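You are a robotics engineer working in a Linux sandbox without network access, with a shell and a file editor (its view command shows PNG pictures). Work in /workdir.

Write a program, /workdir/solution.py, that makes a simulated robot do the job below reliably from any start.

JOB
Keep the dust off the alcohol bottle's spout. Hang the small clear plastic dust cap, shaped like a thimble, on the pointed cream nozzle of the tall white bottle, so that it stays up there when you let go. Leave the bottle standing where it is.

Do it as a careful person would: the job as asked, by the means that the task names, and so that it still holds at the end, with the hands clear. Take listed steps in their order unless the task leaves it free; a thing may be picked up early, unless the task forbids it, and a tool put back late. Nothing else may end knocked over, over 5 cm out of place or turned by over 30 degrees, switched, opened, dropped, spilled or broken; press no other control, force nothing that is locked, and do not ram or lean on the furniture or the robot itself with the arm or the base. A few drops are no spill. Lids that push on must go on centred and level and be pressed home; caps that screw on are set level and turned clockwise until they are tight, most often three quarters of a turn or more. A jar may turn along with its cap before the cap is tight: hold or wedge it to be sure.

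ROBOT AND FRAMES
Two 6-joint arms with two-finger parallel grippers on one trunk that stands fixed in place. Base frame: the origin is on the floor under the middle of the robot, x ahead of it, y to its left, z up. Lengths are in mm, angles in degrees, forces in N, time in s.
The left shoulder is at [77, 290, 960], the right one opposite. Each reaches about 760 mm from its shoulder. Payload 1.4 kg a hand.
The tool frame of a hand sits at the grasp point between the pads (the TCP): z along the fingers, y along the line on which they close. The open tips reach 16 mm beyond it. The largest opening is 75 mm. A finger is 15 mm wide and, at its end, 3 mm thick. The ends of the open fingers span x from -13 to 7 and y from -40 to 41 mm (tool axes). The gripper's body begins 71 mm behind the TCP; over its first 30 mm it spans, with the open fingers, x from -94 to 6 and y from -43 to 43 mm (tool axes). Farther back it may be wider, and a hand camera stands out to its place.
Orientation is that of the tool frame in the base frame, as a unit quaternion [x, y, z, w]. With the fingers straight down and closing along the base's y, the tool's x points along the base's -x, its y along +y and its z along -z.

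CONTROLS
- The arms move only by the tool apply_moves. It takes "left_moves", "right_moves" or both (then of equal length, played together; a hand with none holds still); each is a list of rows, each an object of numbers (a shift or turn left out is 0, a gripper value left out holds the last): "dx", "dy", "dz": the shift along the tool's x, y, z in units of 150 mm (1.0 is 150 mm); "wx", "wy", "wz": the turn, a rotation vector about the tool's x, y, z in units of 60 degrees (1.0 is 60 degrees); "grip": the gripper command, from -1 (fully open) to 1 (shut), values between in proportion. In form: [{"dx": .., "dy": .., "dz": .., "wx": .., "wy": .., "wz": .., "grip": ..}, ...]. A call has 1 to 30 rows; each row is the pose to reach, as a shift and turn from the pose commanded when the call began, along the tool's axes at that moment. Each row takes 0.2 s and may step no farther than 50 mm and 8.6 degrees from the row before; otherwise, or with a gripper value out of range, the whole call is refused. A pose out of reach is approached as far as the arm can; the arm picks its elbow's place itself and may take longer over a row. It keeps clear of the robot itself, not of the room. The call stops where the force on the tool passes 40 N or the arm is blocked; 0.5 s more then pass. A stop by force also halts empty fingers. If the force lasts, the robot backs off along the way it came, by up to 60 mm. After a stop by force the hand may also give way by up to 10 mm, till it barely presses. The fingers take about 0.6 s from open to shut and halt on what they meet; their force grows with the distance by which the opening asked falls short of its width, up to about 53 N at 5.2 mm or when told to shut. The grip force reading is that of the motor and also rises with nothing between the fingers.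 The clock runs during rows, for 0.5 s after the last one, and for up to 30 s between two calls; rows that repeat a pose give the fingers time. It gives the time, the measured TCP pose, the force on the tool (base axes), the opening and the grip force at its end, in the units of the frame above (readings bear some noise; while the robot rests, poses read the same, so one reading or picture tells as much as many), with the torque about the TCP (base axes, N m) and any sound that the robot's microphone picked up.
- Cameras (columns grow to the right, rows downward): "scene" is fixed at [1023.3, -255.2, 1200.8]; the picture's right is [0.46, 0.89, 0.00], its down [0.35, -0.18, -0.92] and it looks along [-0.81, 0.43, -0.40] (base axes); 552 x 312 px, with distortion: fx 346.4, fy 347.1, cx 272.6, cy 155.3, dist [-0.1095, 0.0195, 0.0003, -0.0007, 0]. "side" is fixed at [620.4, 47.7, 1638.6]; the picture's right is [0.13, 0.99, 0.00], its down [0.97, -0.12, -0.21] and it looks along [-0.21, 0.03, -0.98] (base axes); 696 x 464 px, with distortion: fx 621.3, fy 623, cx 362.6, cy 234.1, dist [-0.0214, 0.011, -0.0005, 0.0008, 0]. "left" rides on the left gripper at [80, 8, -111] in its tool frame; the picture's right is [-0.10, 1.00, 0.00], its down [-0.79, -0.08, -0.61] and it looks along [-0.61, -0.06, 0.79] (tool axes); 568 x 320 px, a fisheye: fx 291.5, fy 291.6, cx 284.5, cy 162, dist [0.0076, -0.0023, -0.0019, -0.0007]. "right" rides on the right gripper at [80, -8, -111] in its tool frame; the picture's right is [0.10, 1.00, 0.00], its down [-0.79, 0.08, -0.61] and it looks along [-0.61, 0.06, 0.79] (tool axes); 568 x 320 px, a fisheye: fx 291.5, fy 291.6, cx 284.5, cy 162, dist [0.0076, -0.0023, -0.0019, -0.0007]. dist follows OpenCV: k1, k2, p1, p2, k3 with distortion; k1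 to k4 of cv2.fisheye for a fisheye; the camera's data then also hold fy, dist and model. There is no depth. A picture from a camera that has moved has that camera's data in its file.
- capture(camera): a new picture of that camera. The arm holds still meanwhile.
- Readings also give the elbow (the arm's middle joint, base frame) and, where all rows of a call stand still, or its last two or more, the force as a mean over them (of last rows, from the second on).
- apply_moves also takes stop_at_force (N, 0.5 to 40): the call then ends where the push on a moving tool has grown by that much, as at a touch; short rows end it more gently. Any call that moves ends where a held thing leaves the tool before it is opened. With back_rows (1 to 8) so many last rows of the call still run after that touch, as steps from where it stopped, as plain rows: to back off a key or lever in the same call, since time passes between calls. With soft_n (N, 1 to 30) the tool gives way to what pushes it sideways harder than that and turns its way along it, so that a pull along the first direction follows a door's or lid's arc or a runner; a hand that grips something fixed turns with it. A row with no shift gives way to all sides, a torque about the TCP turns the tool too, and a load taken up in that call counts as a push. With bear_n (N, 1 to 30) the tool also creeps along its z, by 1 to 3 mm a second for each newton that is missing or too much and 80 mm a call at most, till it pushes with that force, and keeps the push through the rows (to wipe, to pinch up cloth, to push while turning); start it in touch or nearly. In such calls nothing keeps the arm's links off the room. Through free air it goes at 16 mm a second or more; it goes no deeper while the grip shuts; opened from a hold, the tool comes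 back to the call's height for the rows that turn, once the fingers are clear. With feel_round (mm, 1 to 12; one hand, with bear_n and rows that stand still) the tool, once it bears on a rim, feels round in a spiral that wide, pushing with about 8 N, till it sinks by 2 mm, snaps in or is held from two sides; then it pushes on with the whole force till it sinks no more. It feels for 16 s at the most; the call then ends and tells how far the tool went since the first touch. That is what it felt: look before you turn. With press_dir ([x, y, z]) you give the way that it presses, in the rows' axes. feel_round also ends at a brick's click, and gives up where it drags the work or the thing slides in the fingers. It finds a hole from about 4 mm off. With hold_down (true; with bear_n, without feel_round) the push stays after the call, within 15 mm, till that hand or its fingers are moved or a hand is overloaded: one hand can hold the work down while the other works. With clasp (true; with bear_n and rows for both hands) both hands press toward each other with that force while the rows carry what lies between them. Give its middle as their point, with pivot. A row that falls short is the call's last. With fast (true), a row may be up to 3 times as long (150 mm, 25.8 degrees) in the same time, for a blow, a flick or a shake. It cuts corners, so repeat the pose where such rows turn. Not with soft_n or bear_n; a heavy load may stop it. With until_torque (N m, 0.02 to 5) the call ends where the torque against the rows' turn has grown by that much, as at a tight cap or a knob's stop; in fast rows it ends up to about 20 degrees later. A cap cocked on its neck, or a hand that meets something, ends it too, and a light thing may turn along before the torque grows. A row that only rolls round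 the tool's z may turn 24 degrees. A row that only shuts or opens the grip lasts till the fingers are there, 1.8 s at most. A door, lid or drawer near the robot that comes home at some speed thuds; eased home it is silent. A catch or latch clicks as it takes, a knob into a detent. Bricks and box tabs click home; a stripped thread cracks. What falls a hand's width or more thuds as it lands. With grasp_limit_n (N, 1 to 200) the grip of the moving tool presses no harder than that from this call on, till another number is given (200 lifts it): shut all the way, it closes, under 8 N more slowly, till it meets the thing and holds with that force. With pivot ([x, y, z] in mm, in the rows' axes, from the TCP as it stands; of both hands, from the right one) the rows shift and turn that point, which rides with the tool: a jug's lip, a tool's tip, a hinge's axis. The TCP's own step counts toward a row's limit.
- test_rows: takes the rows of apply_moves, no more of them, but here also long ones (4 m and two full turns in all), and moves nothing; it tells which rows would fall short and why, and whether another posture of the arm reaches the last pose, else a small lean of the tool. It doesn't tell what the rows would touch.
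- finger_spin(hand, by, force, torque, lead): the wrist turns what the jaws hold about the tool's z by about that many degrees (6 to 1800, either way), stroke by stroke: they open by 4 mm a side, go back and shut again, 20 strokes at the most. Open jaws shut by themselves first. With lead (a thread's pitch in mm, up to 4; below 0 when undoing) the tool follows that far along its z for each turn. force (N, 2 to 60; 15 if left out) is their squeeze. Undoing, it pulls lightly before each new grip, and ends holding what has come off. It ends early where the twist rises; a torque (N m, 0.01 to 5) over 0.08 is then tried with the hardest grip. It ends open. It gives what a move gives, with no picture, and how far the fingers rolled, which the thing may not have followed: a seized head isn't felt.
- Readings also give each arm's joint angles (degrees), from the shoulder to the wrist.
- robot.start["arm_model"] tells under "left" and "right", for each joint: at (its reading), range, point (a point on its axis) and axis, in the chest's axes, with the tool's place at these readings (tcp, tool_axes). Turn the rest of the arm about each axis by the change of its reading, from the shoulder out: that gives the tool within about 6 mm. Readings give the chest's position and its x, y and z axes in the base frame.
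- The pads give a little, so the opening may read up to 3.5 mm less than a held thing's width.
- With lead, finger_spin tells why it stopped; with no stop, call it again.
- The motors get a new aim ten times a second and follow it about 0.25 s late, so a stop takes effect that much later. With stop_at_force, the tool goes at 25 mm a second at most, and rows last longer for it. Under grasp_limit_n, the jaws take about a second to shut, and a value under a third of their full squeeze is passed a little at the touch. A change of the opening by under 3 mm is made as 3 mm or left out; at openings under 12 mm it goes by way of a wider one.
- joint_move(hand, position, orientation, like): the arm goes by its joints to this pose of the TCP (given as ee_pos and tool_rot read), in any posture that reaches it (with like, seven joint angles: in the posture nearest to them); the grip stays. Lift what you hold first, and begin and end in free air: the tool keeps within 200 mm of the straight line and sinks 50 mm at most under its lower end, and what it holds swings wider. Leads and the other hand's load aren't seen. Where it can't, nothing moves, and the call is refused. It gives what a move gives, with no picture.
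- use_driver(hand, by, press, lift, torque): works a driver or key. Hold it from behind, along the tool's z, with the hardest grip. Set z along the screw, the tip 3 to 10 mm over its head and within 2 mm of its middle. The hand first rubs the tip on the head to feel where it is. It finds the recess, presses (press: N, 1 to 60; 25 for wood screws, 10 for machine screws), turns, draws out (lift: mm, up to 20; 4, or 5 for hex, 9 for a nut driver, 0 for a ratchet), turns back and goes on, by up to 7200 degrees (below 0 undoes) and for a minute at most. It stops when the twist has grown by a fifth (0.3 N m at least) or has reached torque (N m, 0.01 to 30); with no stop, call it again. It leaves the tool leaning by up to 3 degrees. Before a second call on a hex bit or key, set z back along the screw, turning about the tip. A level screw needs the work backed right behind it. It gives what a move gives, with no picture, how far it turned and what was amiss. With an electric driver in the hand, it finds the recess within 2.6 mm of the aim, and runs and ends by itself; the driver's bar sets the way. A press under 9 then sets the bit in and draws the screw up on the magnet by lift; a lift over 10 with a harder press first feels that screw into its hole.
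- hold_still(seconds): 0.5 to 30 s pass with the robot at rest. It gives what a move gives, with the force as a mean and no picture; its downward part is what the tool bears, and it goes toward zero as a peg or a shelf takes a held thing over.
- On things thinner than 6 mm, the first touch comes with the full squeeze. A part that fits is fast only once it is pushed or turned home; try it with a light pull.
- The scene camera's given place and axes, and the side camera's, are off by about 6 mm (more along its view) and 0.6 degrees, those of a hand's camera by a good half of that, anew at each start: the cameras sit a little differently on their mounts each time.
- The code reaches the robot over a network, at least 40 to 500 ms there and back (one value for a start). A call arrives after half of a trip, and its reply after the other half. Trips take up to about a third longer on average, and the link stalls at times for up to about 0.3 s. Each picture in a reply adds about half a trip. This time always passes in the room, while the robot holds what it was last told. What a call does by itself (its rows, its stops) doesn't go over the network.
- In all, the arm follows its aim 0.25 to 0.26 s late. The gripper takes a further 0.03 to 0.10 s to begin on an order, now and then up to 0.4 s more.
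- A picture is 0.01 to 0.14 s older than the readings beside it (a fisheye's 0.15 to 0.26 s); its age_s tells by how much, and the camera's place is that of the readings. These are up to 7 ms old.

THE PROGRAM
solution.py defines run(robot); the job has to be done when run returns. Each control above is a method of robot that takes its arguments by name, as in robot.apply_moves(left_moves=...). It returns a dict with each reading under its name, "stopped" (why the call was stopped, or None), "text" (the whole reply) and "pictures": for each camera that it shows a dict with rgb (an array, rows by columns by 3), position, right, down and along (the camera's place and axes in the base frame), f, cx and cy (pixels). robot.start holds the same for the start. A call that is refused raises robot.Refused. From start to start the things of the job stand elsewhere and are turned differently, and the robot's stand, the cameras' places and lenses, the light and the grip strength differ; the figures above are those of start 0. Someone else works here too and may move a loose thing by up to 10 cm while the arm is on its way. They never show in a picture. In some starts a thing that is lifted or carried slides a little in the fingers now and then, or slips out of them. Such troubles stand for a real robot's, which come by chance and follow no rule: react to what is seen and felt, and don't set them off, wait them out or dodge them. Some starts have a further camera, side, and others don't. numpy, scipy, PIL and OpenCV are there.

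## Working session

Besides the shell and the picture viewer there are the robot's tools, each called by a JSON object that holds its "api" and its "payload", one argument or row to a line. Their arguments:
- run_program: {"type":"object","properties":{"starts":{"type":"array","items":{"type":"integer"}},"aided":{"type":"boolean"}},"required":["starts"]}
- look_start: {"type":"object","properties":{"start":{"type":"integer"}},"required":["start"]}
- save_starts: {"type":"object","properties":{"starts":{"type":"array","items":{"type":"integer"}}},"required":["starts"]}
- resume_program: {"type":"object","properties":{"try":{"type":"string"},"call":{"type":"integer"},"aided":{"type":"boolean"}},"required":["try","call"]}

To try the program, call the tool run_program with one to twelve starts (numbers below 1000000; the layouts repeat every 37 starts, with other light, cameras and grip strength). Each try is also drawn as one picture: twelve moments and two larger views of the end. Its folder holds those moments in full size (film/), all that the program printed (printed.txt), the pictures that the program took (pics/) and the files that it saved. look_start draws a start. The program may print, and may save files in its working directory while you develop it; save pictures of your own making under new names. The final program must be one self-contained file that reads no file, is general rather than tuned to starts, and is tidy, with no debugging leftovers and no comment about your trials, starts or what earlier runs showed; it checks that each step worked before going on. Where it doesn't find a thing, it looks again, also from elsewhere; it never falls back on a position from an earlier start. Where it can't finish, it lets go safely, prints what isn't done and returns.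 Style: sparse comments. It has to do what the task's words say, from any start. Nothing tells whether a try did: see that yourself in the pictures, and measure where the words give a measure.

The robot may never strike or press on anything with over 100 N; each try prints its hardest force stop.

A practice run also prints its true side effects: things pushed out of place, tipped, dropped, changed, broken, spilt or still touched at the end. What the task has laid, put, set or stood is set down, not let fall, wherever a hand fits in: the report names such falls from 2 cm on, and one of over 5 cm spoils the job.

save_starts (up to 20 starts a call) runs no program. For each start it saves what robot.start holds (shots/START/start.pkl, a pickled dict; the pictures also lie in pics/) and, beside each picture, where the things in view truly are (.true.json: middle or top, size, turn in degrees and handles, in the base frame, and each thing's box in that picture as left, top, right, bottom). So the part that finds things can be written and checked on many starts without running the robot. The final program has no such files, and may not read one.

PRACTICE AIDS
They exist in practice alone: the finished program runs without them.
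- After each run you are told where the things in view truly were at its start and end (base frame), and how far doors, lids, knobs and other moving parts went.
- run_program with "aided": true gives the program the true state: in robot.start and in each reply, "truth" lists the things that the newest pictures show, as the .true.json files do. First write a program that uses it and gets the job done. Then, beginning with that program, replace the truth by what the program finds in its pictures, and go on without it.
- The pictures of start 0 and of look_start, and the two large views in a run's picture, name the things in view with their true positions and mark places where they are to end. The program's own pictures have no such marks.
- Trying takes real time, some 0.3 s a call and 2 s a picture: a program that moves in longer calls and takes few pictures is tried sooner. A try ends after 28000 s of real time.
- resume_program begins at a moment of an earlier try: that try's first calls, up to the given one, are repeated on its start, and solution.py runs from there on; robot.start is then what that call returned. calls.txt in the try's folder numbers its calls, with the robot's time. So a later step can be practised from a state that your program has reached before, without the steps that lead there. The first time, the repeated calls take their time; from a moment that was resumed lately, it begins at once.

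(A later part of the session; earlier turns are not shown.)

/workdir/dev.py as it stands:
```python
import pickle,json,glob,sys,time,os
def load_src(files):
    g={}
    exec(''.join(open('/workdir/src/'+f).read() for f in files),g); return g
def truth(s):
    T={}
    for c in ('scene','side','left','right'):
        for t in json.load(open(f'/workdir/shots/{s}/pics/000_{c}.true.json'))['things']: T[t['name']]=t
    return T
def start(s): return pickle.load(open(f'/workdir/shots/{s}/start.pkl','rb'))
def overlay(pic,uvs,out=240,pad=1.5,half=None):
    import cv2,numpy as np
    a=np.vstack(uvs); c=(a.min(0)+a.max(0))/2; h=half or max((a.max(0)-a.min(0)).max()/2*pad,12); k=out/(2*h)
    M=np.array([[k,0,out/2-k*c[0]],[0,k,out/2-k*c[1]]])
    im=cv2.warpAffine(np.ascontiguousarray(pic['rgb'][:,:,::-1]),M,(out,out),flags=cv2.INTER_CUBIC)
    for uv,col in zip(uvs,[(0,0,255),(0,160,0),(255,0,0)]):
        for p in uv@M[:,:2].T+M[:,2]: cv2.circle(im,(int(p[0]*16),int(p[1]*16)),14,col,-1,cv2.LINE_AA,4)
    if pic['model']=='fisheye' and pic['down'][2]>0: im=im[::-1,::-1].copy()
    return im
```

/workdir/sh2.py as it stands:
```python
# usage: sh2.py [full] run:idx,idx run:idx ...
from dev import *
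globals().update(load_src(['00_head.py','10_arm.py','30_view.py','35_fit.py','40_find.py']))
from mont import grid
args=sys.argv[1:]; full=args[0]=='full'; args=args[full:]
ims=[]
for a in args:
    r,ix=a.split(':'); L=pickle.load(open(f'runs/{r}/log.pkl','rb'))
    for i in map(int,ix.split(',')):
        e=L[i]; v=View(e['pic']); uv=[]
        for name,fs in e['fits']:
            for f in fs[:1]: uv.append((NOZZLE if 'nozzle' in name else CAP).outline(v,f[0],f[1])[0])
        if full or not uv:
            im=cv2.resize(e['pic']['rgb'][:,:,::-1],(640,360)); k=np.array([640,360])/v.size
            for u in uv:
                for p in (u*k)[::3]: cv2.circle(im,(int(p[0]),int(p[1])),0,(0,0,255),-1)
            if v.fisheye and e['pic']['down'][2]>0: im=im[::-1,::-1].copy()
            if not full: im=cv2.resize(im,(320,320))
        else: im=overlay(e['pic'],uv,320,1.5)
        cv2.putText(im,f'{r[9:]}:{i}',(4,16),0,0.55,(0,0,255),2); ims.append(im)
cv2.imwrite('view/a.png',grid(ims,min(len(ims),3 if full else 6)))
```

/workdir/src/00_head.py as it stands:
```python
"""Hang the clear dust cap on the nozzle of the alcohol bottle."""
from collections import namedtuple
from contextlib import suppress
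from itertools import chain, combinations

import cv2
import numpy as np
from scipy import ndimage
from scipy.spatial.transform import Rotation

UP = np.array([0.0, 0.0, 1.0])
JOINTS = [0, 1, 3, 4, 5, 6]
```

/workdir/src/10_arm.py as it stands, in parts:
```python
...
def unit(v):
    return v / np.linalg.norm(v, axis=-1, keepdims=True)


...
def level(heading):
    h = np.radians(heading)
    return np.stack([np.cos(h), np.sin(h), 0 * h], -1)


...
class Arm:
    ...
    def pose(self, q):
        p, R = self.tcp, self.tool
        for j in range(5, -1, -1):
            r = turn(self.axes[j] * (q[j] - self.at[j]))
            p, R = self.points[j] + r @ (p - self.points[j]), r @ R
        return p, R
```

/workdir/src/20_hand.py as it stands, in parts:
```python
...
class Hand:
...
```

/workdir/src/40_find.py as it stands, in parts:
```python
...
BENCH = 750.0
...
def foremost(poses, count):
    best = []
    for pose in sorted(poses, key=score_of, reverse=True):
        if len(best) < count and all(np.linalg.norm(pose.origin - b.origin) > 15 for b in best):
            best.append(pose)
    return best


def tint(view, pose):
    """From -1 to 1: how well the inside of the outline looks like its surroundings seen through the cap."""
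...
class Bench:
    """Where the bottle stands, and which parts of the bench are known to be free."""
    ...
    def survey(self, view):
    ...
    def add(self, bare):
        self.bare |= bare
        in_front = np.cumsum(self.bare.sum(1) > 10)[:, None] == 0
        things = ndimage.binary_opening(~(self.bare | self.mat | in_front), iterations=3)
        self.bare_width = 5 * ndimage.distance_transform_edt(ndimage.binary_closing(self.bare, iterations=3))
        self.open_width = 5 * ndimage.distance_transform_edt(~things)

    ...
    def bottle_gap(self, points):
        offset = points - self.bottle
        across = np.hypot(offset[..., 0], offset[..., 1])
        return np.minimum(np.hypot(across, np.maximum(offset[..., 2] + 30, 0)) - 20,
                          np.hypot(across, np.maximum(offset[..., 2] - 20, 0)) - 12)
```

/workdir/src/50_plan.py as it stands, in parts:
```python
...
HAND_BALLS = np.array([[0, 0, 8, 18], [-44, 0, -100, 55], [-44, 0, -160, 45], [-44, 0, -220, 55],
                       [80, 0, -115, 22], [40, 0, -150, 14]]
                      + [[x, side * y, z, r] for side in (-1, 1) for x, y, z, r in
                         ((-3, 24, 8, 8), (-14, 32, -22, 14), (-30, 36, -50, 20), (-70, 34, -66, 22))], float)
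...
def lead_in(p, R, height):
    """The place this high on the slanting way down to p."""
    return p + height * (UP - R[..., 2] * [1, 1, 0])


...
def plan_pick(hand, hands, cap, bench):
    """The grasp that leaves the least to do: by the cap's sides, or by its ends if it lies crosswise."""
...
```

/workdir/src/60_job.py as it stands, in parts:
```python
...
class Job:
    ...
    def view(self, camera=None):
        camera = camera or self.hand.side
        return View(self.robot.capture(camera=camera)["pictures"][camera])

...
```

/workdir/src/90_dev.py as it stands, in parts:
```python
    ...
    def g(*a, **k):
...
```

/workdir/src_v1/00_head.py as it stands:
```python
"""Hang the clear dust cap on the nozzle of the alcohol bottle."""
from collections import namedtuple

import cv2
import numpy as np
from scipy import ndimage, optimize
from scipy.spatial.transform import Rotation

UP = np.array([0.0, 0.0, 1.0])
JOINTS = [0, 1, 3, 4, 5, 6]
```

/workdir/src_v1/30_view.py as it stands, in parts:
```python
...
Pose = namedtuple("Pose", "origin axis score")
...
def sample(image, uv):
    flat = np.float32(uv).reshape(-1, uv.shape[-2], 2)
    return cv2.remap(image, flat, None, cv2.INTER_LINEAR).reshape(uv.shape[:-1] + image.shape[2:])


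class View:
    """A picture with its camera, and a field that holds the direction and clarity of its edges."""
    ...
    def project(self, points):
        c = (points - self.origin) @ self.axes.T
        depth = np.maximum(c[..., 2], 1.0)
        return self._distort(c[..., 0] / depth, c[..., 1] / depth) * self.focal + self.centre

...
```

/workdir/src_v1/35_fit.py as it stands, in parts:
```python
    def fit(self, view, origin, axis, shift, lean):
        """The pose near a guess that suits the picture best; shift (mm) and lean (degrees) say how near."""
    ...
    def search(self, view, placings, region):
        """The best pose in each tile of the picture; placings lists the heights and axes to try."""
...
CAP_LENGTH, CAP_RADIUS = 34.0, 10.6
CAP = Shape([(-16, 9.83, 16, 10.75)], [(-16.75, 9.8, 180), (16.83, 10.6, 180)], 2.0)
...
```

View /workdir/view/a.png

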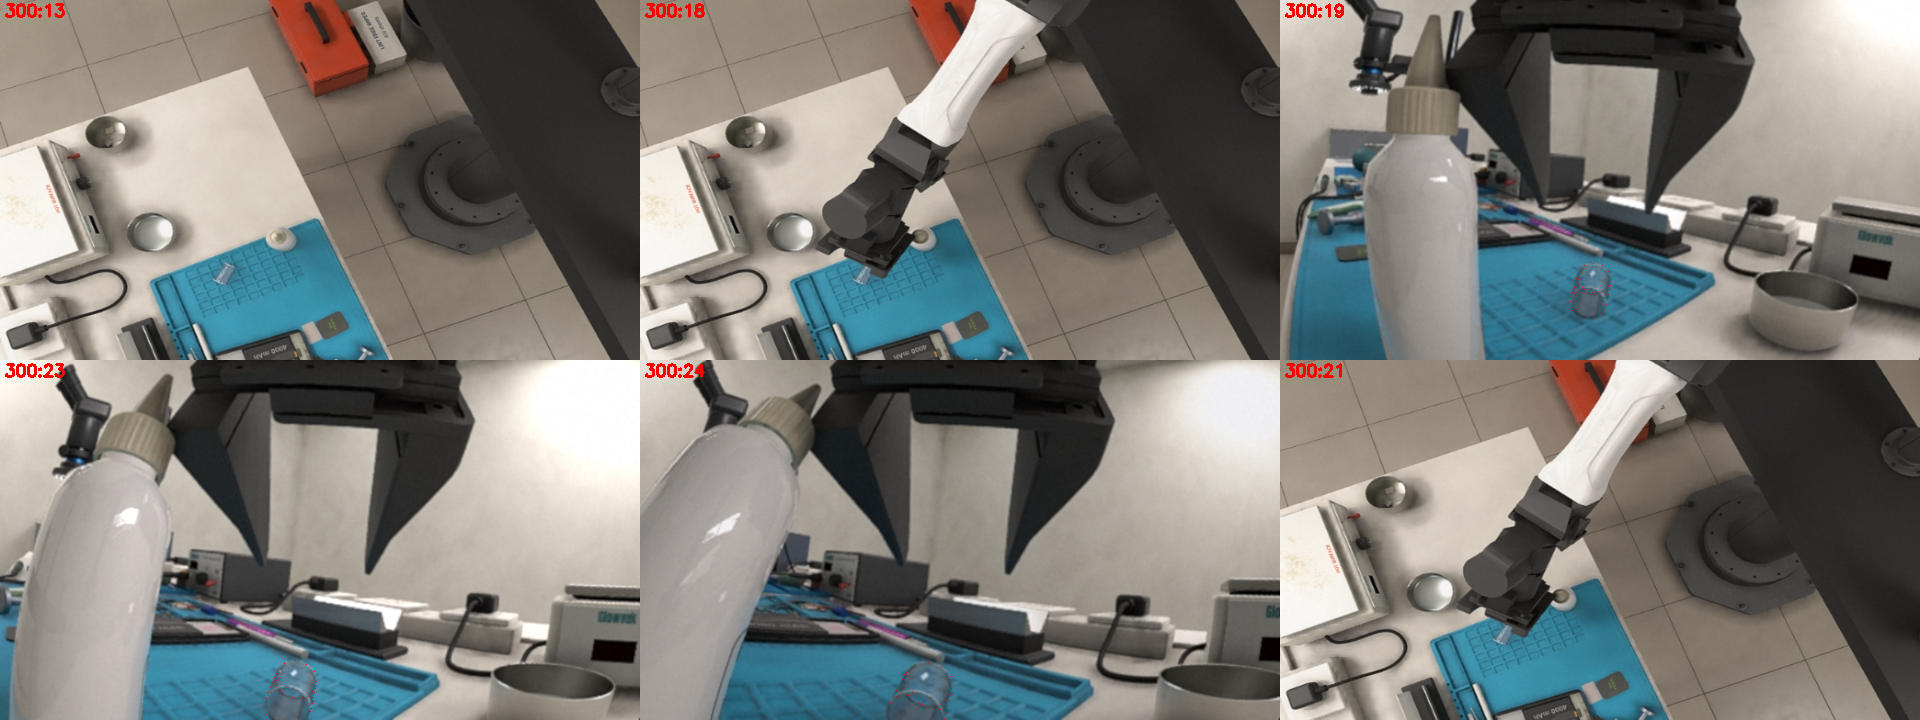

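```bash
cd /workdir; export OMP_NUM_THREADS=1; cat > t_gap.py <<'E'
from dev import *
globals().update(load_src(['00_head.py','10_arm.py','20_hand.py','30_view.py','35_fit.py','40_find.py','50_plan.py']))
np.set_printoptions(precision=1,suppress=True)
class R_: start=start(300%37)
hands=[Hand(R_,s) for s in ('right','left')]
L=pickle.load(open('runs/015_start300/log.pkl','rb'))
B=Bench(); B.bottle=np.array([525.2,22.2,862]); B.survey(View(L[2]['pic']))
cap=Pose(np.array([627,52,760.6]),level(42.0),0)
for h in hands:
    pl=plan_pick(h,hands,cap,B); print(h.side,pl.merit,pl.p,pl.R.round(2).tolist())
    for H in (0,26,52):
        p=lead_in(pl.p,pl.R,H); balls=p+HAND_BALLS[:,:3]@pl.R.T; print(H,p,(B.bottle_gap(balls)-HAND_BALLS[:,3]))
E
python t_gap.py; sed -n 1,200p runs/015_start300/calls.txt | cut -c1-200 | sed -n 30,60p
```

```text
right -10.226557807645845 [620.   45.7 768.5] [[-0.55, -0.67, 0.5], [-0.5, 0.74, 0.45], [-0.67, 0.0, -0.74]]
0 [620.   45.7 768.5] [64.5  2.4  1.9 29.1 26.  33.  89.  79.1 71.2 85.7 68.4 49.1 35.7 58.2]
26 [607.1  34.1 794.5] [49.3 -7.2 19.5 56.8 39.7 50.6 75.6 67.2 62.2 77.1 51.5 32.  21.8 44.1]
52 [594.2  22.5 820.5] [35.1 -2.2 43.9 85.9 56.7 68.  63.5 58.2 59.3 71.3 35.  17.2  9.5 35.6]
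left 0.2822608402921066 [623.7  55.7 768.9] [[-0.53, 0.74, 0.41], [0.59, 0.67, -0.46], [-0.62, 0.0, -0.79]]
0 [623.7  55.7 768.9] [ 68.1  29.6  49.1  75.6  91.2  96.1  58.4  40.4  28.6  46.9 101.   99.3
  95.9 102.6]
26 [613.   67.6 794.9] [ 62.2  30.4  65.5  99.5 102.9 111.6  50.6  33.5  25.6  39.6  95.9  95.6
  94.4 101.7]
52 [602.3  79.5 820.9] [ 58.6  40.1  86.6 125.3 118.1 126.9  45.4  31.6  27.6  40.2  92.7  94.6
  99.6 102. ]
30 58.2 s apply_moves
31 59.8 s apply_moves
32 61.6 s apply_moves
33 67.3 s apply_moves
34 67.4 s capture
35 67.6 s capture
36 73.0 s apply_moves
37 73.1 s capture
38 78.5 s apply_moves
39 84.1 s apply_moves
40 84.2 s capture
41 84.3 s capture
42 90.9 s apply_moves
43 96.8 s apply_moves
44 96.9 s capture
45 97.8 s capture
46 100.4 s apply_moves
47 102.4 s apply_moves
48 102.5 s capture
49 105.0 s apply_moves
50 105.0 s capture
51 105.9 s capture
52 110.7 s apply_moves
53 114.1 s apply_moves
54 117.2 s apply_moves
55 117.3 s capture
56 121.0 s apply_moves
57 124.2 s apply_moves
58 127.5 s apply_moves
59 127.6 s capture
60 130.9 s apply_moves
```

```bash
cd /workdir; cat src/[0-6]*.py src/90_dev.py src/91_mat.py | diff - runs/015_start300/solution.py; cat build.sh; sed -i 's/B.survey(View(L\[2\]\[.pic.\]))/[B.survey(View(L[i]["pic"])) for i in (2,3,4)]; B.add(np.linalg.norm(FLOOR_PLAN-[627,52,750],axis=-1)<42)/' t_gap.py; OMP_NUM_THREADS=1 python t_gap.py; cat runs/015_start300/printed.txt | head -30
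```

```text
#!/bin/sh
cd /workdir && cat src/[0-6]*.py $* > solution.py && python -c "import ast;ast.parse(open('solution.py').read())" && wc -l solution.py
right -10.226557807645845 [620.   45.7 768.5] [[-0.55, -0.67, 0.5], [-0.5, 0.74, 0.45], [-0.67, 0.0, -0.74]]
0 [620.   45.7 768.5] [64.5  2.4  1.9 29.1 26.  33.  89.  79.1 71.2 85.7 68.4 49.1 35.7 58.2]
26 [607.1  34.1 794.5] [49.3 -7.2 19.5 56.8 39.7 50.6 75.6 67.2 62.2 77.1 51.5 32.  21.8 44.1]
52 [594.2  22.5 820.5] [35.1 -2.2 43.9 85.9 56.7 68.  63.5 58.2 59.3 71.3 35.  17.2  9.5 35.6]
left 0.4274897790721786 [623.4  56.  768.5] [[-0.5, 0.74, 0.45], [0.55, 0.67, -0.5], [-0.67, 0.0, -0.74]]
0 [623.4  56.  768.5] [ 68.1  28.8  50.2  77.6  93.3  98.6  58.3  39.2  26.5  42.8 100.9  98.7
  94.8 100.1]
26 [611.8  68.9 794.5] [ 61.8  30.6  67.3 102.1 106.1 117.   49.9  32.3  23.9  35.5  95.5  95.
  93.6  99.5]
52 [600.1  81.8 820.5] [ 58.2  41.3  89.2 128.5 121.1 132.5  44.8  31.2  27.8  37.9  92.3  94.4
  99.4 100.8]
```

```bash
cd /workdir; export OMP_NUM_THREADS=1; for s in 303 304 305; do echo == $s; grep -A2 -E "MAT|\[1[1-9] (left|right)" runs/015_start$s/trace.txt | cut -c1-200 | grep -v -e side -e scene -e bottle_in -e '^--' | head -22; done; python - <<'E'
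import glob,pickle,collections
for r in sorted(set(g.split('/')[1][:3] for g in glob.glob('runs/*/log.pkl'))):
    c=collections.Counter()
    for f in glob.glob(f'runs/{r}_*/log.pkl'):
        L=pickle.load(open(f,'rb'))
        for e in L:
            if not isinstance(e,dict): continue
            t=e.get('cap')
            c['n']+=1
            if t and t['centre'][2]<770: c[('hand' if e['cam'] in('left','right') else 'fix')+'/'+'/'.join(e.get('stack',[])[-1:])]+=1
    print(r,len(glob.glob(f'runs/{r}_*/log.pkl')),dict(c))
E
```

```text
== 303
   44  MAT [495.  40. 750.] -262.6853757413973 False
   44  set_down Plan(1.00 right [496.2  30.7 771.5] h97 t46)
   82  [14 right] [476.5, 25.5, 862.3] 48.1 T cap ([493.0, 45.0, 764.0], 88, 7.0) bot [598.0, 38.0, 868.0]
   93  [15 left] [475.2, 52.4, 859.8] 48.1 T cap ([493.0, 45.0, 764.0], 88, 7.0) bot [598.0, 38.0, 868.0]
  109    [19 right] [508.1, -5.8, 830.6] 48.1 T cap ([493.0, 45.0, 764.0], 88, 7.0) bot [598.0, 38.0, 868.0]
  109      caps_in = Pose([498.2  42.2 769.2] [0.17, -0.98, -0.08] 0.81) Pose([572.4  75.7 768.2] [0.97, -0.22, 0.04] 0.57) Pose([517.7 146.  763.3] [1.0, 0.0, 0.1] 0.57)
  109    cap_near = Pose([498.2  42.2 769.2] [0.17, -0.98, -0.08] 0.81)
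== 304
   32  MAT [490.  65. 750.] 68.47341063457304 False
   32  set_down Plan(1.00 right [486.2  55.5 772.5] h68 t46)
   68  [14 right] [463.8, 42.4, 847.5] 48.2 T cap ([493.0, 72.0, 764.0], 88, -21.0) bot [536.0, 107.0, 868.0]
   78  [15 left] [443.6, 76.4, 890.7] 48.0 T cap ([493.0, 72.0, 764.0], 88, -21.0) bot [536.0, 107.0, 868.0]
== 305
   41  MAT [505. 115. 750.] 26.71699983790002 False
   41  set_down Plan(1.00 right [497.  111.  773.7] h27 t46)
   78  [13 right] [461.0, 70.6, 887.1] 47.9 T cap ([526.0, 118.0, 764.0], 88, -70.0) bot [563.0, 81.0, 868.0]
   88  [14 left] [474.9, 128.0, 857.4] 47.9 T cap ([526.0, 118.0, 764.0], 88, -70.0) bot [563.0, 81.0, 868.0]
  102    [17 right] [469.0, 98.4, 829.2] 47.9 T cap ([526.0, 118.0, 764.0], 88, -70.0) bot [563.0, 81.0, 868.0]
  102      caps_in = Pose([506.3 122.  771.4] [0.92, 0.39, 0.08] 0.78) Pose([539.5 117.8 779.2] [-0.03, 0.03, 1.0] 0.50) Pose([557.5  44.4 762.7] [0.14, -0.99, -0.04] 0.44)
  102    cap_near = Pose([506.3 122.  771.4] [0.92, 0.39, 0.08] 0.78)
  108      [18 right] [483.0, 110.9, 801.2] 47.9 T cap ([526.0, 118.0, 764.0], 88, -70.0) bot [563.0, 81.0, 868.0]
  108    track = Pose([506.2 121.  769.9] [0.92, 0.39, 0.09] 0.86)
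  113      [19 right] [497.4, 117.5, 778.0] 47.9 T cap ([526.0, 118.0, 764.0], 88, -70.0) bot [563.0, 81.0, 868.0]
  113    track = Pose([510.6 120.8 767.7] [0.91, 0.39, 0.09] 0.78)
  124      [20 right] [502.3, 117.9, 777.8] 47.9 T cap ([526.0, 118.0, 764.0], 88, -70.0) bot [563.0, 81.0, 868.0]
003 1 {}
004 3 {}
006 2 {}
007 2 {}
008 8 {}
011 2 {'n': 56, 'fix/': 5, 'fix/find_cap': 4, 'hand/inspect': 2, 'hand/pick': 3, 'hand/track': 9}
012 12 {'n': 1661, 'fix/': 44, 'fix/find_cap': 24, 'hand/inspect': 12, 'hand/pick': 32, 'hand/track': 56}
013 10 {'n': 257}
014 4 {'n': 29, 'fix/': 9, 'fix/find_cap': 8, 'hand/inspect': 4, 'fix/pick': 4, 'hand/pick': 4}
015 5 {'n': 154, 'fix/': 44, 'fix/find_cap': 10, 'hand/inspect': 5, 'fix/pick': 26, 'hand/pick': 22, 'hand/track': 20, 'hand/': 14}
```

```bash
cd /workdir; export OMP_NUM_THREADS=1; sed -n '/MAT/,$p' runs/015_start303/trace.txt | cut -c1-170 | sed -n 10,40p; echo; sed -n '/MAT/,$p' runs/015_start304/trace.txt | cut -c1-170 | sed -n 8,30p; echo;  sed -n '/MAT/,$p' runs/015_start305/trace.txt | cut -c1-170 | sed -n 18,40p; python sh2.py full 015_start300:15,16,14 015_start302:11,13,18 015_start303:14,15,19 015_start304:14,15,13
```

```text
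   93  [16 side]   T cap ([493.0, 45.0, 764.0], 88, 7.0) bot [598.0, 38.0, 868.0]
   93  [17 scene]   T cap ([493.0, 45.0, 764.0], 88, 7.0) bot [598.0, 38.0, 868.0]
   93  bottle_in = [591.7  43.1 862. ]
   93  pick 
  109    [18 side]   T cap ([493.0, 45.0, 764.0], 88, 7.0) bot [598.0, 38.0, 868.0]
  109    bottle_in = [605.2  39.1 862. ]
  109    [19 right] [508.1, -5.8, 830.6] 48.1 T cap ([493.0, 45.0, 764.0], 88, 7.0) bot [598.0, 38.0, 868.0]
  109      caps_in = Pose([498.2  42.2 769.2] [0.17, -0.98, -0.08] 0.81) Pose([572.4  75.7 768.2] [0.97, -0.22, 0.04] 0.57) Pose([517.7 146.  763.3] [1.0, 0.0, 0.1] 0.57)
  109    cap_near = Pose([498.2  42.2 769.2] [0.17, -0.98, -0.08] 0.81)
  109  [20 side]   T cap ([493.0, 45.0, 764.0], 88, 7.0) bot [598.0, 38.0, 868.0]
  109  bottle_in = [605.6  39.3 862. ]
  109  pick 
  127    [21 side]   T cap ([493.0, 45.0, 764.0], 88, 7.0) bot [598.0, 38.0, 868.0]
  127    bottle_in = [603.9  38.6 862. ]
  127    [22 left] [493.1, 90.0, 826.7] 48.1 T cap ([493.0, 45.0, 764.0], 88, 7.0) bot [598.0, 38.0, 868.0]
  127      caps_in = Pose([489.7  46.4 766.3] [-0.13, 0.99, 0.04] 0.73) Pose([575.5  -0.1 756.8] [0.9, 0.42, 0.11] 0.56) Pose([486.2  12.2 761.2] [-1.0, -0.01, -0.03] 0.4
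  127    TROUBLE the cap is not where it was
  127  recover 
  133  [23 side]   T cap ([493.0, 45.0, 764.0], 88, 7.0) bot [598.0, 38.0, 868.0]
  133  bottle_in = [604.3  38.7 862. ]
  133  pick 
  137    [24 side]   T cap ([493.0, 45.0, 764.0], 88, 7.0) bot [598.0, 38.0, 868.0]
  137    bottle_in = [604.7  38.7 862. ]
  137    [25 left] [493.3, 90.0, 826.2] 48.1 T cap ([493.0, 45.0, 764.0], 88, 7.0) bot [598.0, 38.0, 868.0]
  137      caps_in = Pose([489.9  43.1 764.9] [-0.14, 0.99, 0.01] 0.74) Pose([546.9  54.1 775.2] [0.93, 0.37, 0.1] 0.61) Pose([488.    7.9 759.6] [-1.0, -0.08, -0.05] 0.4
  137    TROUBLE the cap is not where it was
  137  recover 
  143  [26 side]   T cap ([493.0, 45.0, 764.0], 88, 7.0) bot [598.0, 38.0, 868.0]
  143  bottle_in = [604.5  38.7 862. ]
  143  pick 
  147    [27 side]   T cap ([493.0, 45.0, 764.0], 88, 7.0) bot [598.0, 38.0, 868.0]

   68  [14 right] [463.8, 42.4, 847.5] 48.2 T cap ([493.0, 72.0, 764.0], 88, -21.0) bot [536.0, 107.0, 868.0]
   78  [15 left] [443.6, 76.4, 890.7] 48.0 T cap ([493.0, 72.0, 764.0], 88, -21.0) bot [536.0, 107.0, 868.0]
   78  [16 side]   T cap ([493.0, 72.0, 764.0], 88, -21.0) bot [536.0, 107.0, 868.0]
   78  [17 scene]   T cap ([493.0, 72.0, 764.0], 88, -21.0) bot [536.0, 107.0, 868.0]
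   78  bottle_in = [533.5 112.6 862. ]
   78  pick 
   90    [18 side]   T cap ([493.0, 72.0, 764.0], 88, -21.0) bot [536.0, 107.0, 868.0]
   90    [19 scene]   T cap ([493.0, 72.0, 764.0], 88, -21.0) bot [536.0, 107.0, 868.0]
   90    bottle_in = [534.7 111.3 862. ]
   90    [20 right] [479.5, 25.7, 828.8] 48.2 T cap ([493.0, 72.0, 764.0], 88, -21.0) bot [536.0, 107.0, 868.0]
   90      caps_in = Pose([496.   68.9 758.5] [-0.39, -0.92, -0.07] 0.72) Pose([524.4 165.4 761.5] [0.93, -0.33, 0.16] 0.53) Pose([510.  128.9 762.3] [0.93, -0.37, 0.02] 
   90    TROUBLE the cap is not where it was
   90  recover 
   96  [21 side]   T cap ([493.0, 72.0, 764.0], 88, -21.0) bot [536.0, 107.0, 868.0]
   96  [22 scene]   T cap ([493.0, 72.0, 764.0], 88, -21.0) bot [536.0, 107.0, 868.0]
   96  bottle_in = [533.8 112.1 862. ]
   96  pick 
   98    [23 side]   T cap ([493.0, 72.0, 764.0], 88, -21.0) bot [536.0, 107.0, 868.0]
   98    [24 scene]   T cap ([493.0, 72.0, 764.0], 88, -21.0) bot [536.0, 107.0, 868.0]
   98    bottle_in = [533.2 112.8 862. ]
   98    [25 right] [480.1, 26.2, 828.0] 48.2 T cap ([493.0, 72.0, 764.0], 88, -21.0) bot [536.0, 107.0, 868.0]
   98      caps_in = Pose([496.1  69.5 758.1] [-0.38, -0.92, -0.08] 0.75) Pose([576.7  95.6 763.8] [-0.87, 0.46, -0.16] 0.52) Pose([510.6 131.2 761.6] [0.93, -0.36, 0.03]
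   98    TROUBLE the cap is not where it was

  108    track = Pose([506.2 121.  769.9] [0.92, 0.39, 0.09] 0.86)
  113      [19 right] [497.4, 117.5, 778.0] 47.9 T cap ([526.0, 118.0, 764.0], 88, -70.0) bot [563.0, 81.0, 868.0]
  113    track = Pose([510.6 120.8 767.7] [0.91, 0.39, 0.09] 0.78)
  124      [20 right] [502.3, 117.9, 777.8] 47.9 T cap ([526.0, 118.0, 764.0], 88, -70.0) bot [563.0, 81.0, 868.0]
  124    track = Pose([512.  122.1 767.7] [0.91, 0.41, 0.06] 0.82)
  130  [21 right] [464.1, 98.1, 820.7] 19.9 T cap ([489.0, 98.0, 806.0], 89, -68.0) bot [563.0, 81.0, 868.0]
```

View /workdir/view/a.png

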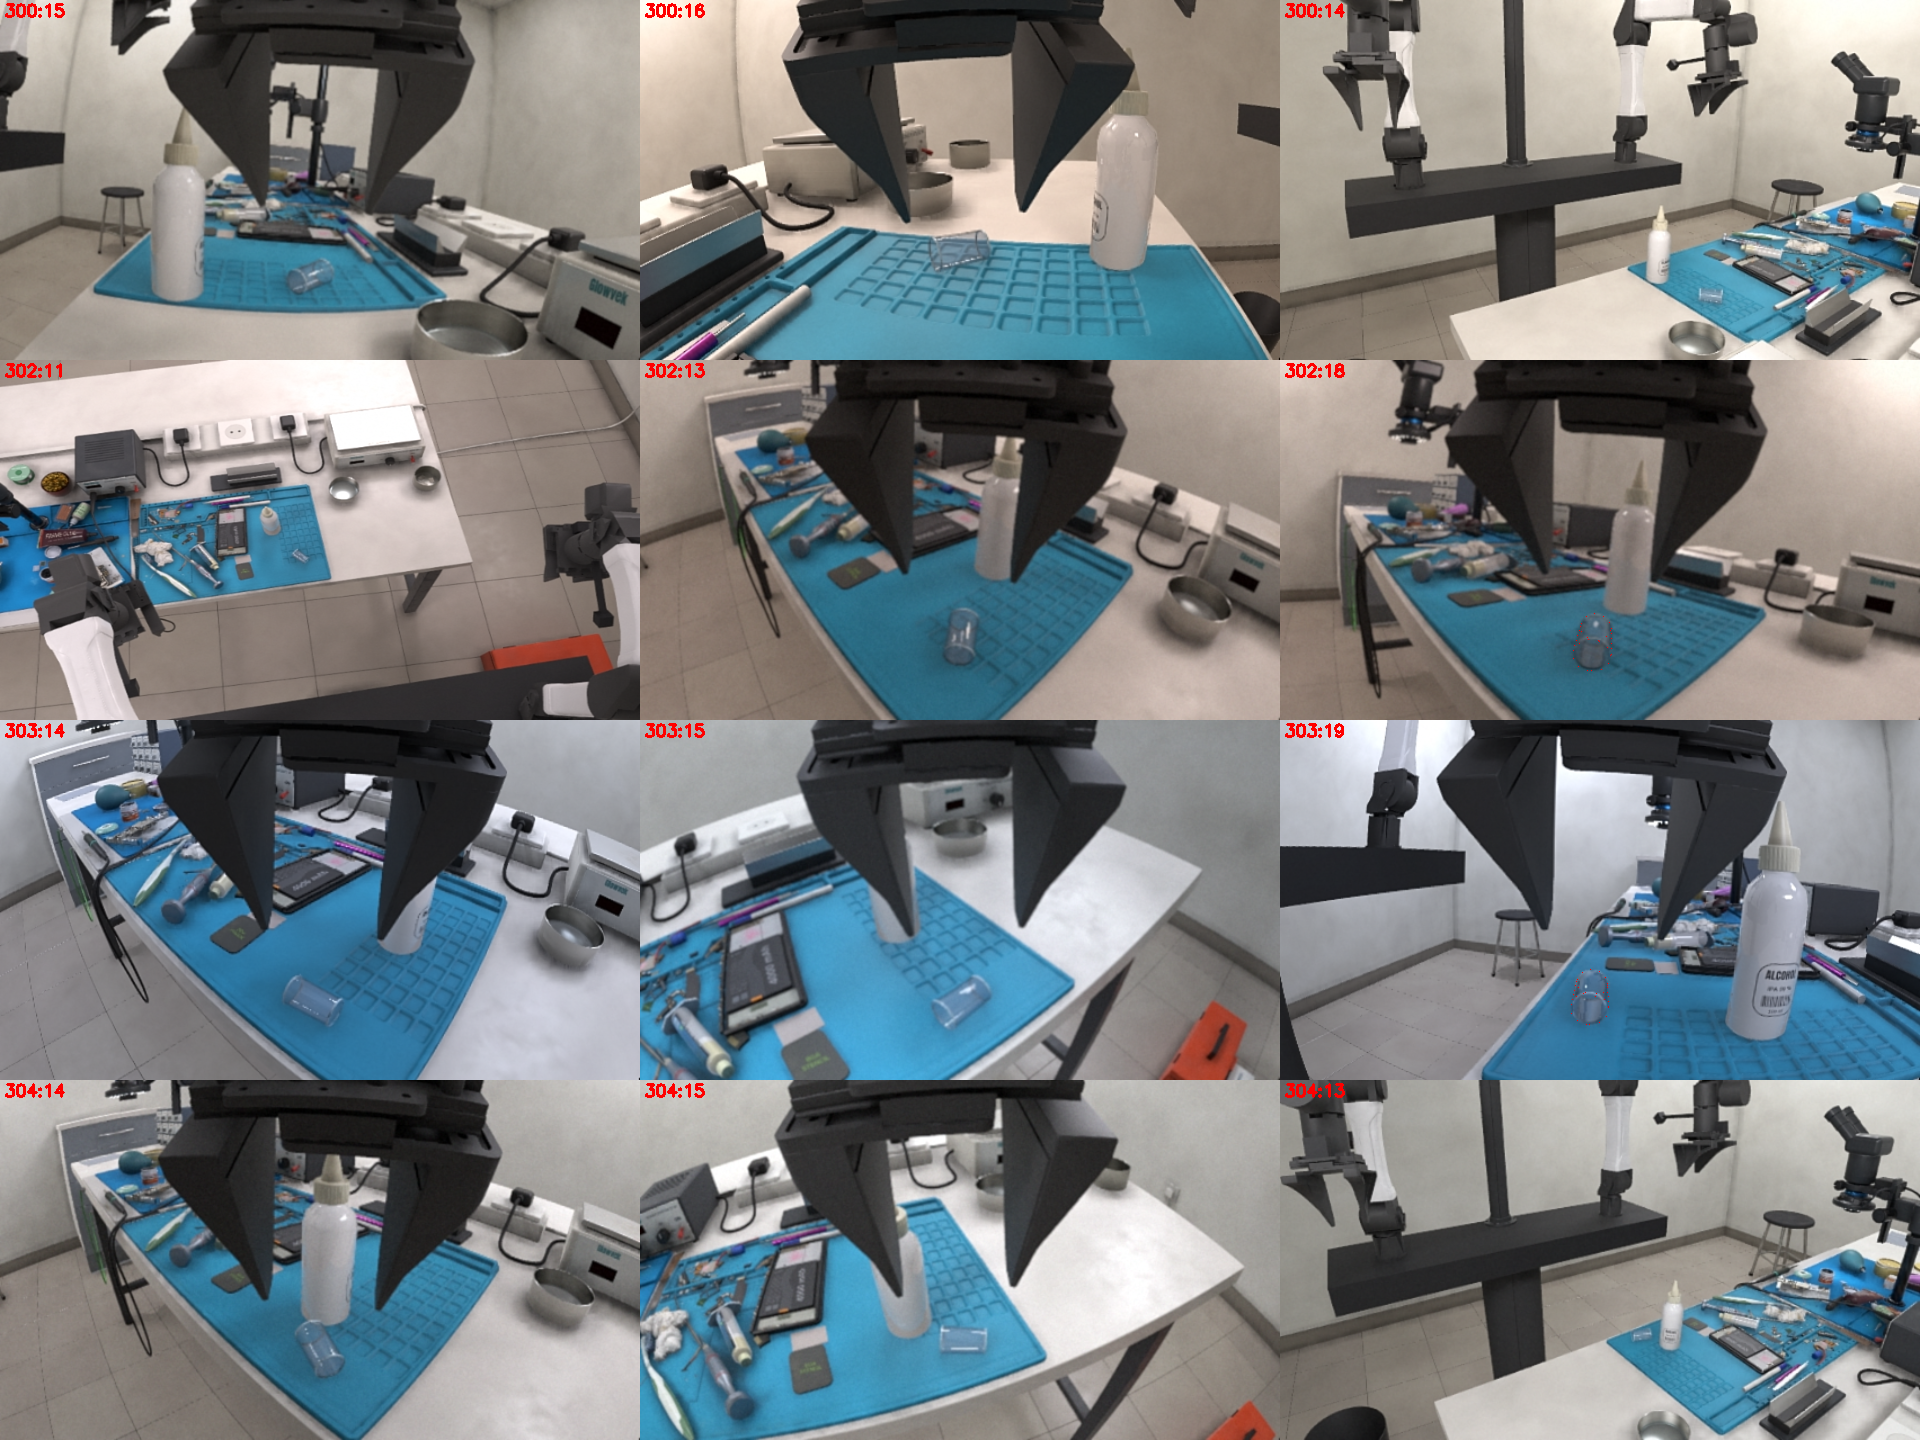

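```bash
cd /workdir; export OMP_NUM_THREADS=1; cat > t_set.py <<'E'
from dev import *
globals().update(load_src(['00_head.py','10_arm.py','30_view.py','35_fit.py','40_find.py']))
from multiprocessing import Pool
def items():
    out=[]
    for f in sorted(glob.glob('runs/01[1245]_*/log.pkl')):
        L=pickle.load(open(f,'rb')); seen=set(); n=0
        for i,e in enumerate(L):
            t=e.get('cap'); hand=e['cam'] in('left','right'); st=(e['stack'] or [''])[-1]
            on=bool(t and t['centre'][2]<770)
            if hand and st in('inspect','pick','') and (on or st=='inspect'):
                key=(e['cam'],st,tuple(np.round(np.array(e['pose'][e['cam']+'_ee_pos'])/25)))
                if key in seen or (not on and n>=6): continue
                n+=not on; seen.add(key); out.append((f,i))
            elif not hand and on:
                key=(e['cam'],tuple(t['centre']))
                if key in seen: continue
                seen.add(key); out.append((f,i))
    return out
def work(a):
    f,i=a; e=pickle.load(open(f,'rb'))[i]; v=View(e['pic']); t=e.get('cap')
    placings=[(BENCH+15,level(h)) for h in np.arange(0,180,15.0)]+[(BENCH+21,-UP)]
    rough=foremost(CAP.search(v,placings,on_bench),60); C=[]
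    for k,g in enumerate(rough):
        near=t and np.linalg.norm(np.cross(unit(g.origin-v.origin),np.array(t['centre'])-v.origin))<40
        if k<12 or near:
            first=CAP.fit(v,g.origin,g.axis,[2.5,2.5,14],7)
            C.append((k,tuple(g),[tuple(CAP.fit(v,first.origin,w*first.axis,[1,1,6],3)) for w in(1,-1)]))
    return dict(f=f,i=i,cam=e['cam'],st=(e['stack'] or [''])[-1],pic=e['pic'],cap=t,C=C,rough=[tuple(r) for r in rough])
if __name__=='__main__':
    I=items(); print(len(I),flush=True)
    with Pool(2) as p: D=p.map(work,I,4)
    pickle.dump(D,open('capset.pkl','wb'))
E
time python t_set.py
```

```text
203
real	5m15.953s
user	10m2.650s
sys	0m17.564s
```

```bash
cd /workdir; export OMP_NUM_THREADS=1; cat > t_lab.py <<'E'
from dev import *
globals().update(load_src(['00_head.py','10_arm.py','30_view.py','35_fit.py','40_find.py']))
np.set_printoptions(precision=2,suppress=True,linewidth=200)
D=pickle.load(open('capset.pkl','rb'))
def true_axis(t):
    if t['tilt']<30: return -UP
    if t['tilt']>150: return UP
    return level(t['yaw']+90.0)
for d in D:
    v=d['v']=View(d['pic']); t=d['cap']; d['on']=bool(t and t['centre'][2]<770); d['P']=[]
    d['mat']=d['on'] and t['centre'][2] in(764,770)
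    for k,g,ways in d['C']:
        ways=sorted([Pose(*w) for w in ways],key=score_of,reverse=True); p=ways[0]; pos=False
        if t:
            c=np.array(t['centre']); off=np.linalg.norm(np.cross(unit(p.origin-v.origin),c-v.origin))
            pos=None if off<45 else False
            if off<32 and d['on'] and abs(p.axis@true_axis(t))>0.9: pos=True
        d['P'].append(dict(k=k,g=Pose(*g),p=p,other=ways[1],pos=pos))
    good=[c for c in d['P'] if c['pos']]
    d['best']=max(good,key=lambda c:c['p'].score) if good else None
    for c in good:
        if c is not d['best']: c['pos']=None
def kind(d): return ('hand' if d['cam'] in('left','right') else d['cam'])+'/'+('pick' if d['st']=='pick' and d['cam'] in('left','right') else 'look')+'/'+('mat' if d['mat'] else 'stand' if d['on'] and d['cap']['tilt']<30 else 'lie' if d['on'] else 'none')
if __name__=='__main__':
    import collections
    G=collections.defaultdict(list)
    for d in D: G[kind(d)].append(d)
    for k,ds in sorted(G.items()):
        b=[d for d in ds if d['best']]
        print(k,len(ds),'found',len(b))
        if b:
            print('   outline',np.sort([d['best']['p'].score for d in b])[[0,len(b)//4,len(b)//2,-1]],'tint',np.sort([tint(d['v'],d['best']['p']) for d in b])[[0,len(b)//4,len(b)//2,-1]],'rank',sorted(d['best']['k'] for d in b)[-4:])
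            print('   way margin',np.sort([(d['best']['p'].score-d['best']['other'].score)*np.sign(d['best']['p'].axis@true_axis(d['cap'])) for d in b]).round(3)[:12].tolist())
        print('   neg',np.sort([max([c['p'].score for c in d['P'] if c['pos'] is False]+[0]) for d in ds])[::-1][:8])
E
python t_lab.py
```

```text
hand/look/lie 23 found 23
   outline [0.85 0.88 0.9  0.98] tint [0.24 0.33 0.44 0.56] rank [0, 1, 1, 2]
   way margin [0.048, 0.049, 0.057, 0.058, 0.062, 0.063, 0.067, 0.069, 0.069, 0.071, 0.077, 0.079]
   neg [0.89 0.86 0.84 0.84 0.83 0.83 0.82 0.82]
hand/look/mat 14 found 13
   outline [0.57 0.62 0.64 0.78] tint [0.   0.   0.   0.02] rank [14, 16, 19, 34]
   way margin [-0.029, -0.001, 0.011, 0.014, 0.015, 0.016, 0.026, 0.027, 0.028, 0.043, 0.044, 0.062]
   neg [0.97 0.91 0.87 0.86 0.85 0.84 0.77 0.77]
hand/look/none 49 found 0
   neg [1.09 1.08 1.04 0.99 0.98 0.97 0.96 0.96]
hand/pick/lie 40 found 40
   outline [0.91 0.93 0.96 1.11] tint [0.09 0.12 0.17 0.73] rank [12, 17, 30, 33]
   way margin [-0.151, -0.143, -0.139, -0.128, -0.127, -0.123, -0.114, -0.112, -0.112, -0.105, -0.104, -0.082]
   neg [1.04 1.03 0.95 0.95 0.93 0.91 0.9  0.9 ]
hand/pick/mat 6 found 6
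   outline [0.69 0.72 0.74 0.8 ] tint [0.   0.   0.   0.02] rank [2, 2, 6, 22]
   way margin [-0.067, -0.021, -0.02, 0.002, 0.04, 0.054]
   neg [0.92 0.87 0.86 0.84 0.79 0.74]
scene/look/lie 23 found 23
   outline [0.72 0.78 0.86 0.94] tint [0.38 0.51 0.6  0.74] rank [1, 1, 2, 6]
   way margin [-0.025, -0.025, -0.009, -0.008, -0.0, 0.004, 0.007, 0.015, 0.015, 0.015, 0.016, 0.021]
   neg [0.99 0.88 0.87 0.87 0.83 0.82 0.8  0.78]
scene/look/mat 5 found 4
   outline [0.54 0.56 0.63 0.65] tint [0.   0.03 0.03 0.08] rank [2, 8, 8, 51]
   way margin [0.017, 0.036, 0.037, 0.047]
   neg [0.86 0.82 0.78 0.74 0.74]
side/look/lie 38 found 33
   outline [0.63 0.87 0.89 1.05] tint [-0.4   0.41  0.71  0.91] rank [3, 5, 6, 24]
   way margin [-0.088, -0.084, -0.055, -0.032, -0.024, -0.018, -0.016, -0.013, -0.007, -0.005, 0.011, 0.011]
   neg [1.09 1.09 1.07 1.07 1.07 1.07 1.07 1.07]
side/look/mat 5 found 5
   outline [0.57 0.61 0.62 0.69] tint [0. 0. 0. 0.] rank [14, 17, 17, 19]
   way margin [-0.01, 0.004, 0.007, 0.021, 0.024]
   neg [1.07 1.07 0.98 0.95 0.91]
```

```bash
cd /workdir; export OMP_NUM_THREADS=1; sed -i "s/if t\['tilt'\]<30: return -UP/if t['tilt']<30: return UP/; s/if t\['tilt'\]>150: return UP/if t['tilt']>150: return -UP/; s/d\['cap'\]\['tilt'\]<30/d['cap']['tilt']>150/" t_lab.py; cat > t_col.py <<'E'
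from t_lab import *
def rim(view,pose):
    ray = unit(pose.origin - view.origin); across = unit(np.cross(pose.axis, ray)); along = np.cross(ray, across)
    angle = np.linspace(0, 2 * np.pi, 24, endpoint=False)[:, None]
    half = abs(pose.axis @ along) * CAP_LENGTH / 2 + abs(pose.axis @ ray) * CAP_RADIUS
    square = np.clip(1.3 * np.cos(angle), -1, 1) * across, np.clip(1.3 * np.sin(angle), -1, 1) * along
    return [sample(view.colour, view.project(pose.origin + square[0] * (CAP_RADIUS + d) + square[1] * (half + d))) for d in (-5, 4)]
if __name__=='__main__':
  import collections; n=collections.Counter()
  for d in sorted(D,key=kind):
    if d['best']:
        n[kind(d)]+=1
        if n[kind(d)]>5: continue
        i,o=rim(d['v'],d['best']['p']); w=d['v'].white
        print(kind(d),d['f'][5:18],d['i'],'white',w,'in',np.median(i,0)/w,'out',np.median(o,0)/w,'sd',i.std(0)/w)
E
python t_col.py
```

```text
hand/look/lie 011_start10/l 3 white [1.54 1.56 1.58] in [0.68 0.72 0.77] out [0.88 0.87 0.87] sd [0.1  0.09 0.09]
hand/look/lie 011_start21/l 3 white [1.58 1.58 1.62] in [0.71 0.76 0.81] out [0.89 0.89 0.89] sd [0.14 0.13 0.13]
hand/look/lie 012_start100/ 3 white [1.64 1.65 1.65] in [0.72 0.77 0.81] out [0.9  0.89 0.89] sd [0.07 0.06 0.06]
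hand/look/lie 012_start101/ 3 white [1.43 1.38 1.37] in [0.73 0.78 0.82] out [0.91 0.91 0.9 ] sd [0.11 0.1  0.1 ]
hand/look/lie 012_start102/ 3 white [1.65 1.64 1.68] in [0.68 0.73 0.76] out [0.86 0.86 0.85] sd [0.12 0.11 0.11]
hand/look/mat 015_start300/ 15 white [1.53 1.47 1.4 ] in [0.44 0.66 0.8 ] out [0.27 0.66 0.84] sd [0.07 0.07 0.07]
hand/look/mat 015_start300/ 16 white [1.84 1.68 1.54] in [0.39 0.65 0.79] out [0.46 0.74 0.84] sd [0.08 0.09 0.09]
hand/look/mat 015_start300/ 35 white [1.64 1.58 1.5 ] in [0.36 0.51 0.62] out [0.24 0.56 0.71] sd [0.07 0.09 0.1 ]
hand/look/mat 015_start302/ 14 white [1.57 1.52 1.49] in [0.45 0.59 0.71] out [0.27 0.58 0.73] sd [0.09 0.09 0.08]
hand/look/mat 015_start302/ 28 white [1.45 1.34 1.26] in [0.36 0.49 0.6 ] out [0.22 0.52 0.67] sd [0.1  0.11 0.12]
hand/pick/lie 011_start10/l 5 white [1.57 1.6  1.6 ] in [0.69 0.72 0.77] out [0.82 0.82 0.82] sd [0.11 0.1  0.1 ]
hand/pick/lie 011_start21/l 5 white [1.4  1.4  1.43] in [0.69 0.74 0.79] out [0.88 0.87 0.87] sd [0.11 0.1  0.1 ]
hand/pick/lie 012_start100/ 5 white [1.64 1.66 1.64] in [0.67 0.69 0.71] out [0.86 0.86 0.86] sd [0.09 0.09 0.08]
hand/pick/lie 012_start101/ 5 white [1.41 1.37 1.35] in [0.68 0.71 0.74] out [0.89 0.89 0.88] sd [0.12 0.11 0.11]
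hand/pick/lie 012_start102/ 5 white [1.67 1.67 1.69] in [0.63 0.65 0.67] out [0.83 0.83 0.83] sd [0.1  0.1  0.09]
hand/pick/mat 015_start300/ 19 white [1.68 1.62 1.53] in [0.39 0.53 0.63] out [0.24 0.53 0.67] sd [0.04 0.07 0.1 ]
hand/pick/mat 015_start302/ 18 white [1.58 1.46 1.37] in [0.39 0.49 0.6 ] out [0.26 0.55 0.69] sd [0.03 0.06 0.08]
hand/pick/mat 015_start303/ 19 white [1.57 1.6  1.68] in [0.46 0.55 0.66] out [0.25 0.55 0.72] sd [0.06 0.06 0.06]
hand/pick/mat 015_start303/ 22 white [1.64 1.66 1.7 ] in [0.45 0.62 0.74] out [0.37 0.71 0.88] sd [0.04 0.07 0.09]
hand/pick/mat 015_start304/ 20 white [1.5  1.48 1.45] in [0.37 0.52 0.62] out [0.22 0.56 0.7 ] sd [0.04 0.05 0.05]
hand/pick/stand 011_start21/l 12 white [1.62 1.62 1.61] in [0.76 0.8  0.84] out [0.96 0.96 0.96] sd [0.03 0.02 0.02]
hand/pick/stand 012_start100/ 11 white [1.68 1.7  1.69] in [0.72 0.76 0.8 ] out [0.91 0.9  0.9 ] sd [0.02 0.01 0.02]
hand/pick/stand 012_start101/ 11 white [1.73 1.63 1.6 ] in [0.76 0.8  0.83] out [0.96 0.95 0.95] sd [0.03 0.03 0.02]
hand/pick/stand 012_start102/ 11 white [1.56 1.62 1.65] in [0.75 0.78 0.81] out [0.95 0.94 0.94] sd [0.03 0.03 0.03]
hand/pick/stand 012_start103/ 15 white [1.41 1.38 1.37] in [0.65 0.69 0.72] out [0.83 0.82 0.82] sd [0.02 0.02 0.02]
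scene/look/lie 011_start10/l 2 white [1.6  1.51 1.47] in [0.82 0.86 0.91] out [0.99 0.98 0.99] sd [0.07 0.07 0.06]
scene/look/lie 011_start21/l 2 white [1.51 1.45 1.43] in [0.76 0.81 0.87] out [1.03 1.03 1.03] sd [0.06 0.05 0.05]
scene/look/lie 012_start100/ 2 white [1.63 1.59 1.53] in [0.74 0.77 0.81] out [0.98 0.98 0.98] sd [0.05 0.05 0.04]
scene/look/lie 012_start101/ 2 white [1.68 1.55 1.48] in [0.73 0.77 0.82] out [0.98 0.98 0.98] sd [0.05 0.05 0.04]
scene/look/lie 012_start102/ 2 white [1.53 1.52 1.53] in [0.75 0.8  0.85] out [1.04 1.04 1.04] sd [0.06 0.06 0.05]
scene/look/mat 015_start300/ 14 white [1.88 1.81 1.71] in [0.51 0.66 0.78] out [0.29 0.63 0.78] sd [0.06 0.04 0.04]
scene/look/mat 015_start302/ 12 white [1.14 1.09 1.08] in [0.42 0.59 0.72] out [0.25 0.64 0.84] sd [0.05 0.03 0.03]
scene/look/mat 015_start304/ 13 white [1.64 1.62 1.59] in [0.5  0.66 0.77] out [0.26 0.58 0.73] sd [0.07 0.06 0.05]
scene/look/mat 015_start305/ 12 white [1.47 1.43 1.38] in [0.37 0.57 0.69] out [0.23 0.59 0.75] sd [0.03 0.04 0.05]
side/look/lie 011_start10/l 0 white [1.98 1.9  1.81] in [0.67 0.68 0.71] out [0.85 0.82 0.81] sd [0.01 0.02 0.02]
side/look/lie 011_start21/l 0 white [1.61 1.65 1.71] in [0.74 0.78 0.83] out [0.93 0.93 0.93] sd [0.05 0.05 0.05]
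side/look/lie 012_start100/ 0 white [1.79 1.76 1.76] in [0.73 0.76 0.78] out [0.9  0.89 0.86] sd [0.02 0.02 0.02]
side/look/lie 012_start101/ 0 white [1.76 1.63 1.56] in [0.77 0.81 0.86] out [0.95 0.95 0.95] sd [0.03 0.03 0.03]
side/look/lie 012_start102/ 0 white [1.75 1.69 1.66] in [0.78 0.83 0.88] out [0.95 0.95 0.95] sd [0.05 0.05 0.05]
side/look/mat 015_start300/ 13 white [1.77 1.69 1.59] in [0.48 0.61 0.73] out [0.25 0.58 0.72] sd [0.08 0.07 0.07]
side/look/mat 015_start302/ 11 white [1.94 1.83 1.8 ] in [0.46 0.59 0.69] out [0.22 0.48 0.6 ] sd [0.05 0.05 0.05]
side/look/mat 015_start303/ 12 white [1.7  1.55 1.54] in [0.43 0.58 0.7 ] out [0.22 0.53 0.68] sd [0.07 0.07 0.07]
side/look/mat 015_start304/ 12 white [1.94 1.98 1.99] in [0.43 0.56 0.67] out [0.21 0.47 0.61] sd [0.05 0.04 0.04]
side/look/mat 015_start305/ 11 white [1.56 1.56 1.56] in [0.52 0.65 0.77] out [0.21 0.57 0.73] sd [0.06 0.05 0.05]
side/look/stand 012_start100/ 10 white [1.65 1.61 1.58] in [0.72 0.74 0.76] out [0.93 0.92 0.91] sd [0.04 0.04 0.05]
side/look/stand 012_start101/ 10 white [1.73 1.61 1.55] in [0.77 0.8  0.83] out [0.87 0.86 0.85] sd [0.01 0.01 0.01]
side/look/stand 012_start105/ 10 white [1.52 1.58 1.6 ] in [0.79 0.83 0.86] out [0.92 0.91 0.91] sd [0.03 0.02 0.02]
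side/look/stand 012_start106/ 10 white [0.89 0.91 0.92] in [0.72 0.76 0.8 ] out [0.85 0.85 0.85] sd [0.04 0.04 0.04]
side/look/stand 012_start107/ 10 white [1.99 1.99 1.99] in [0.83 0.82 0.84] out [1.   1.   0.98] sd [0.04 0.04 0.05]
```

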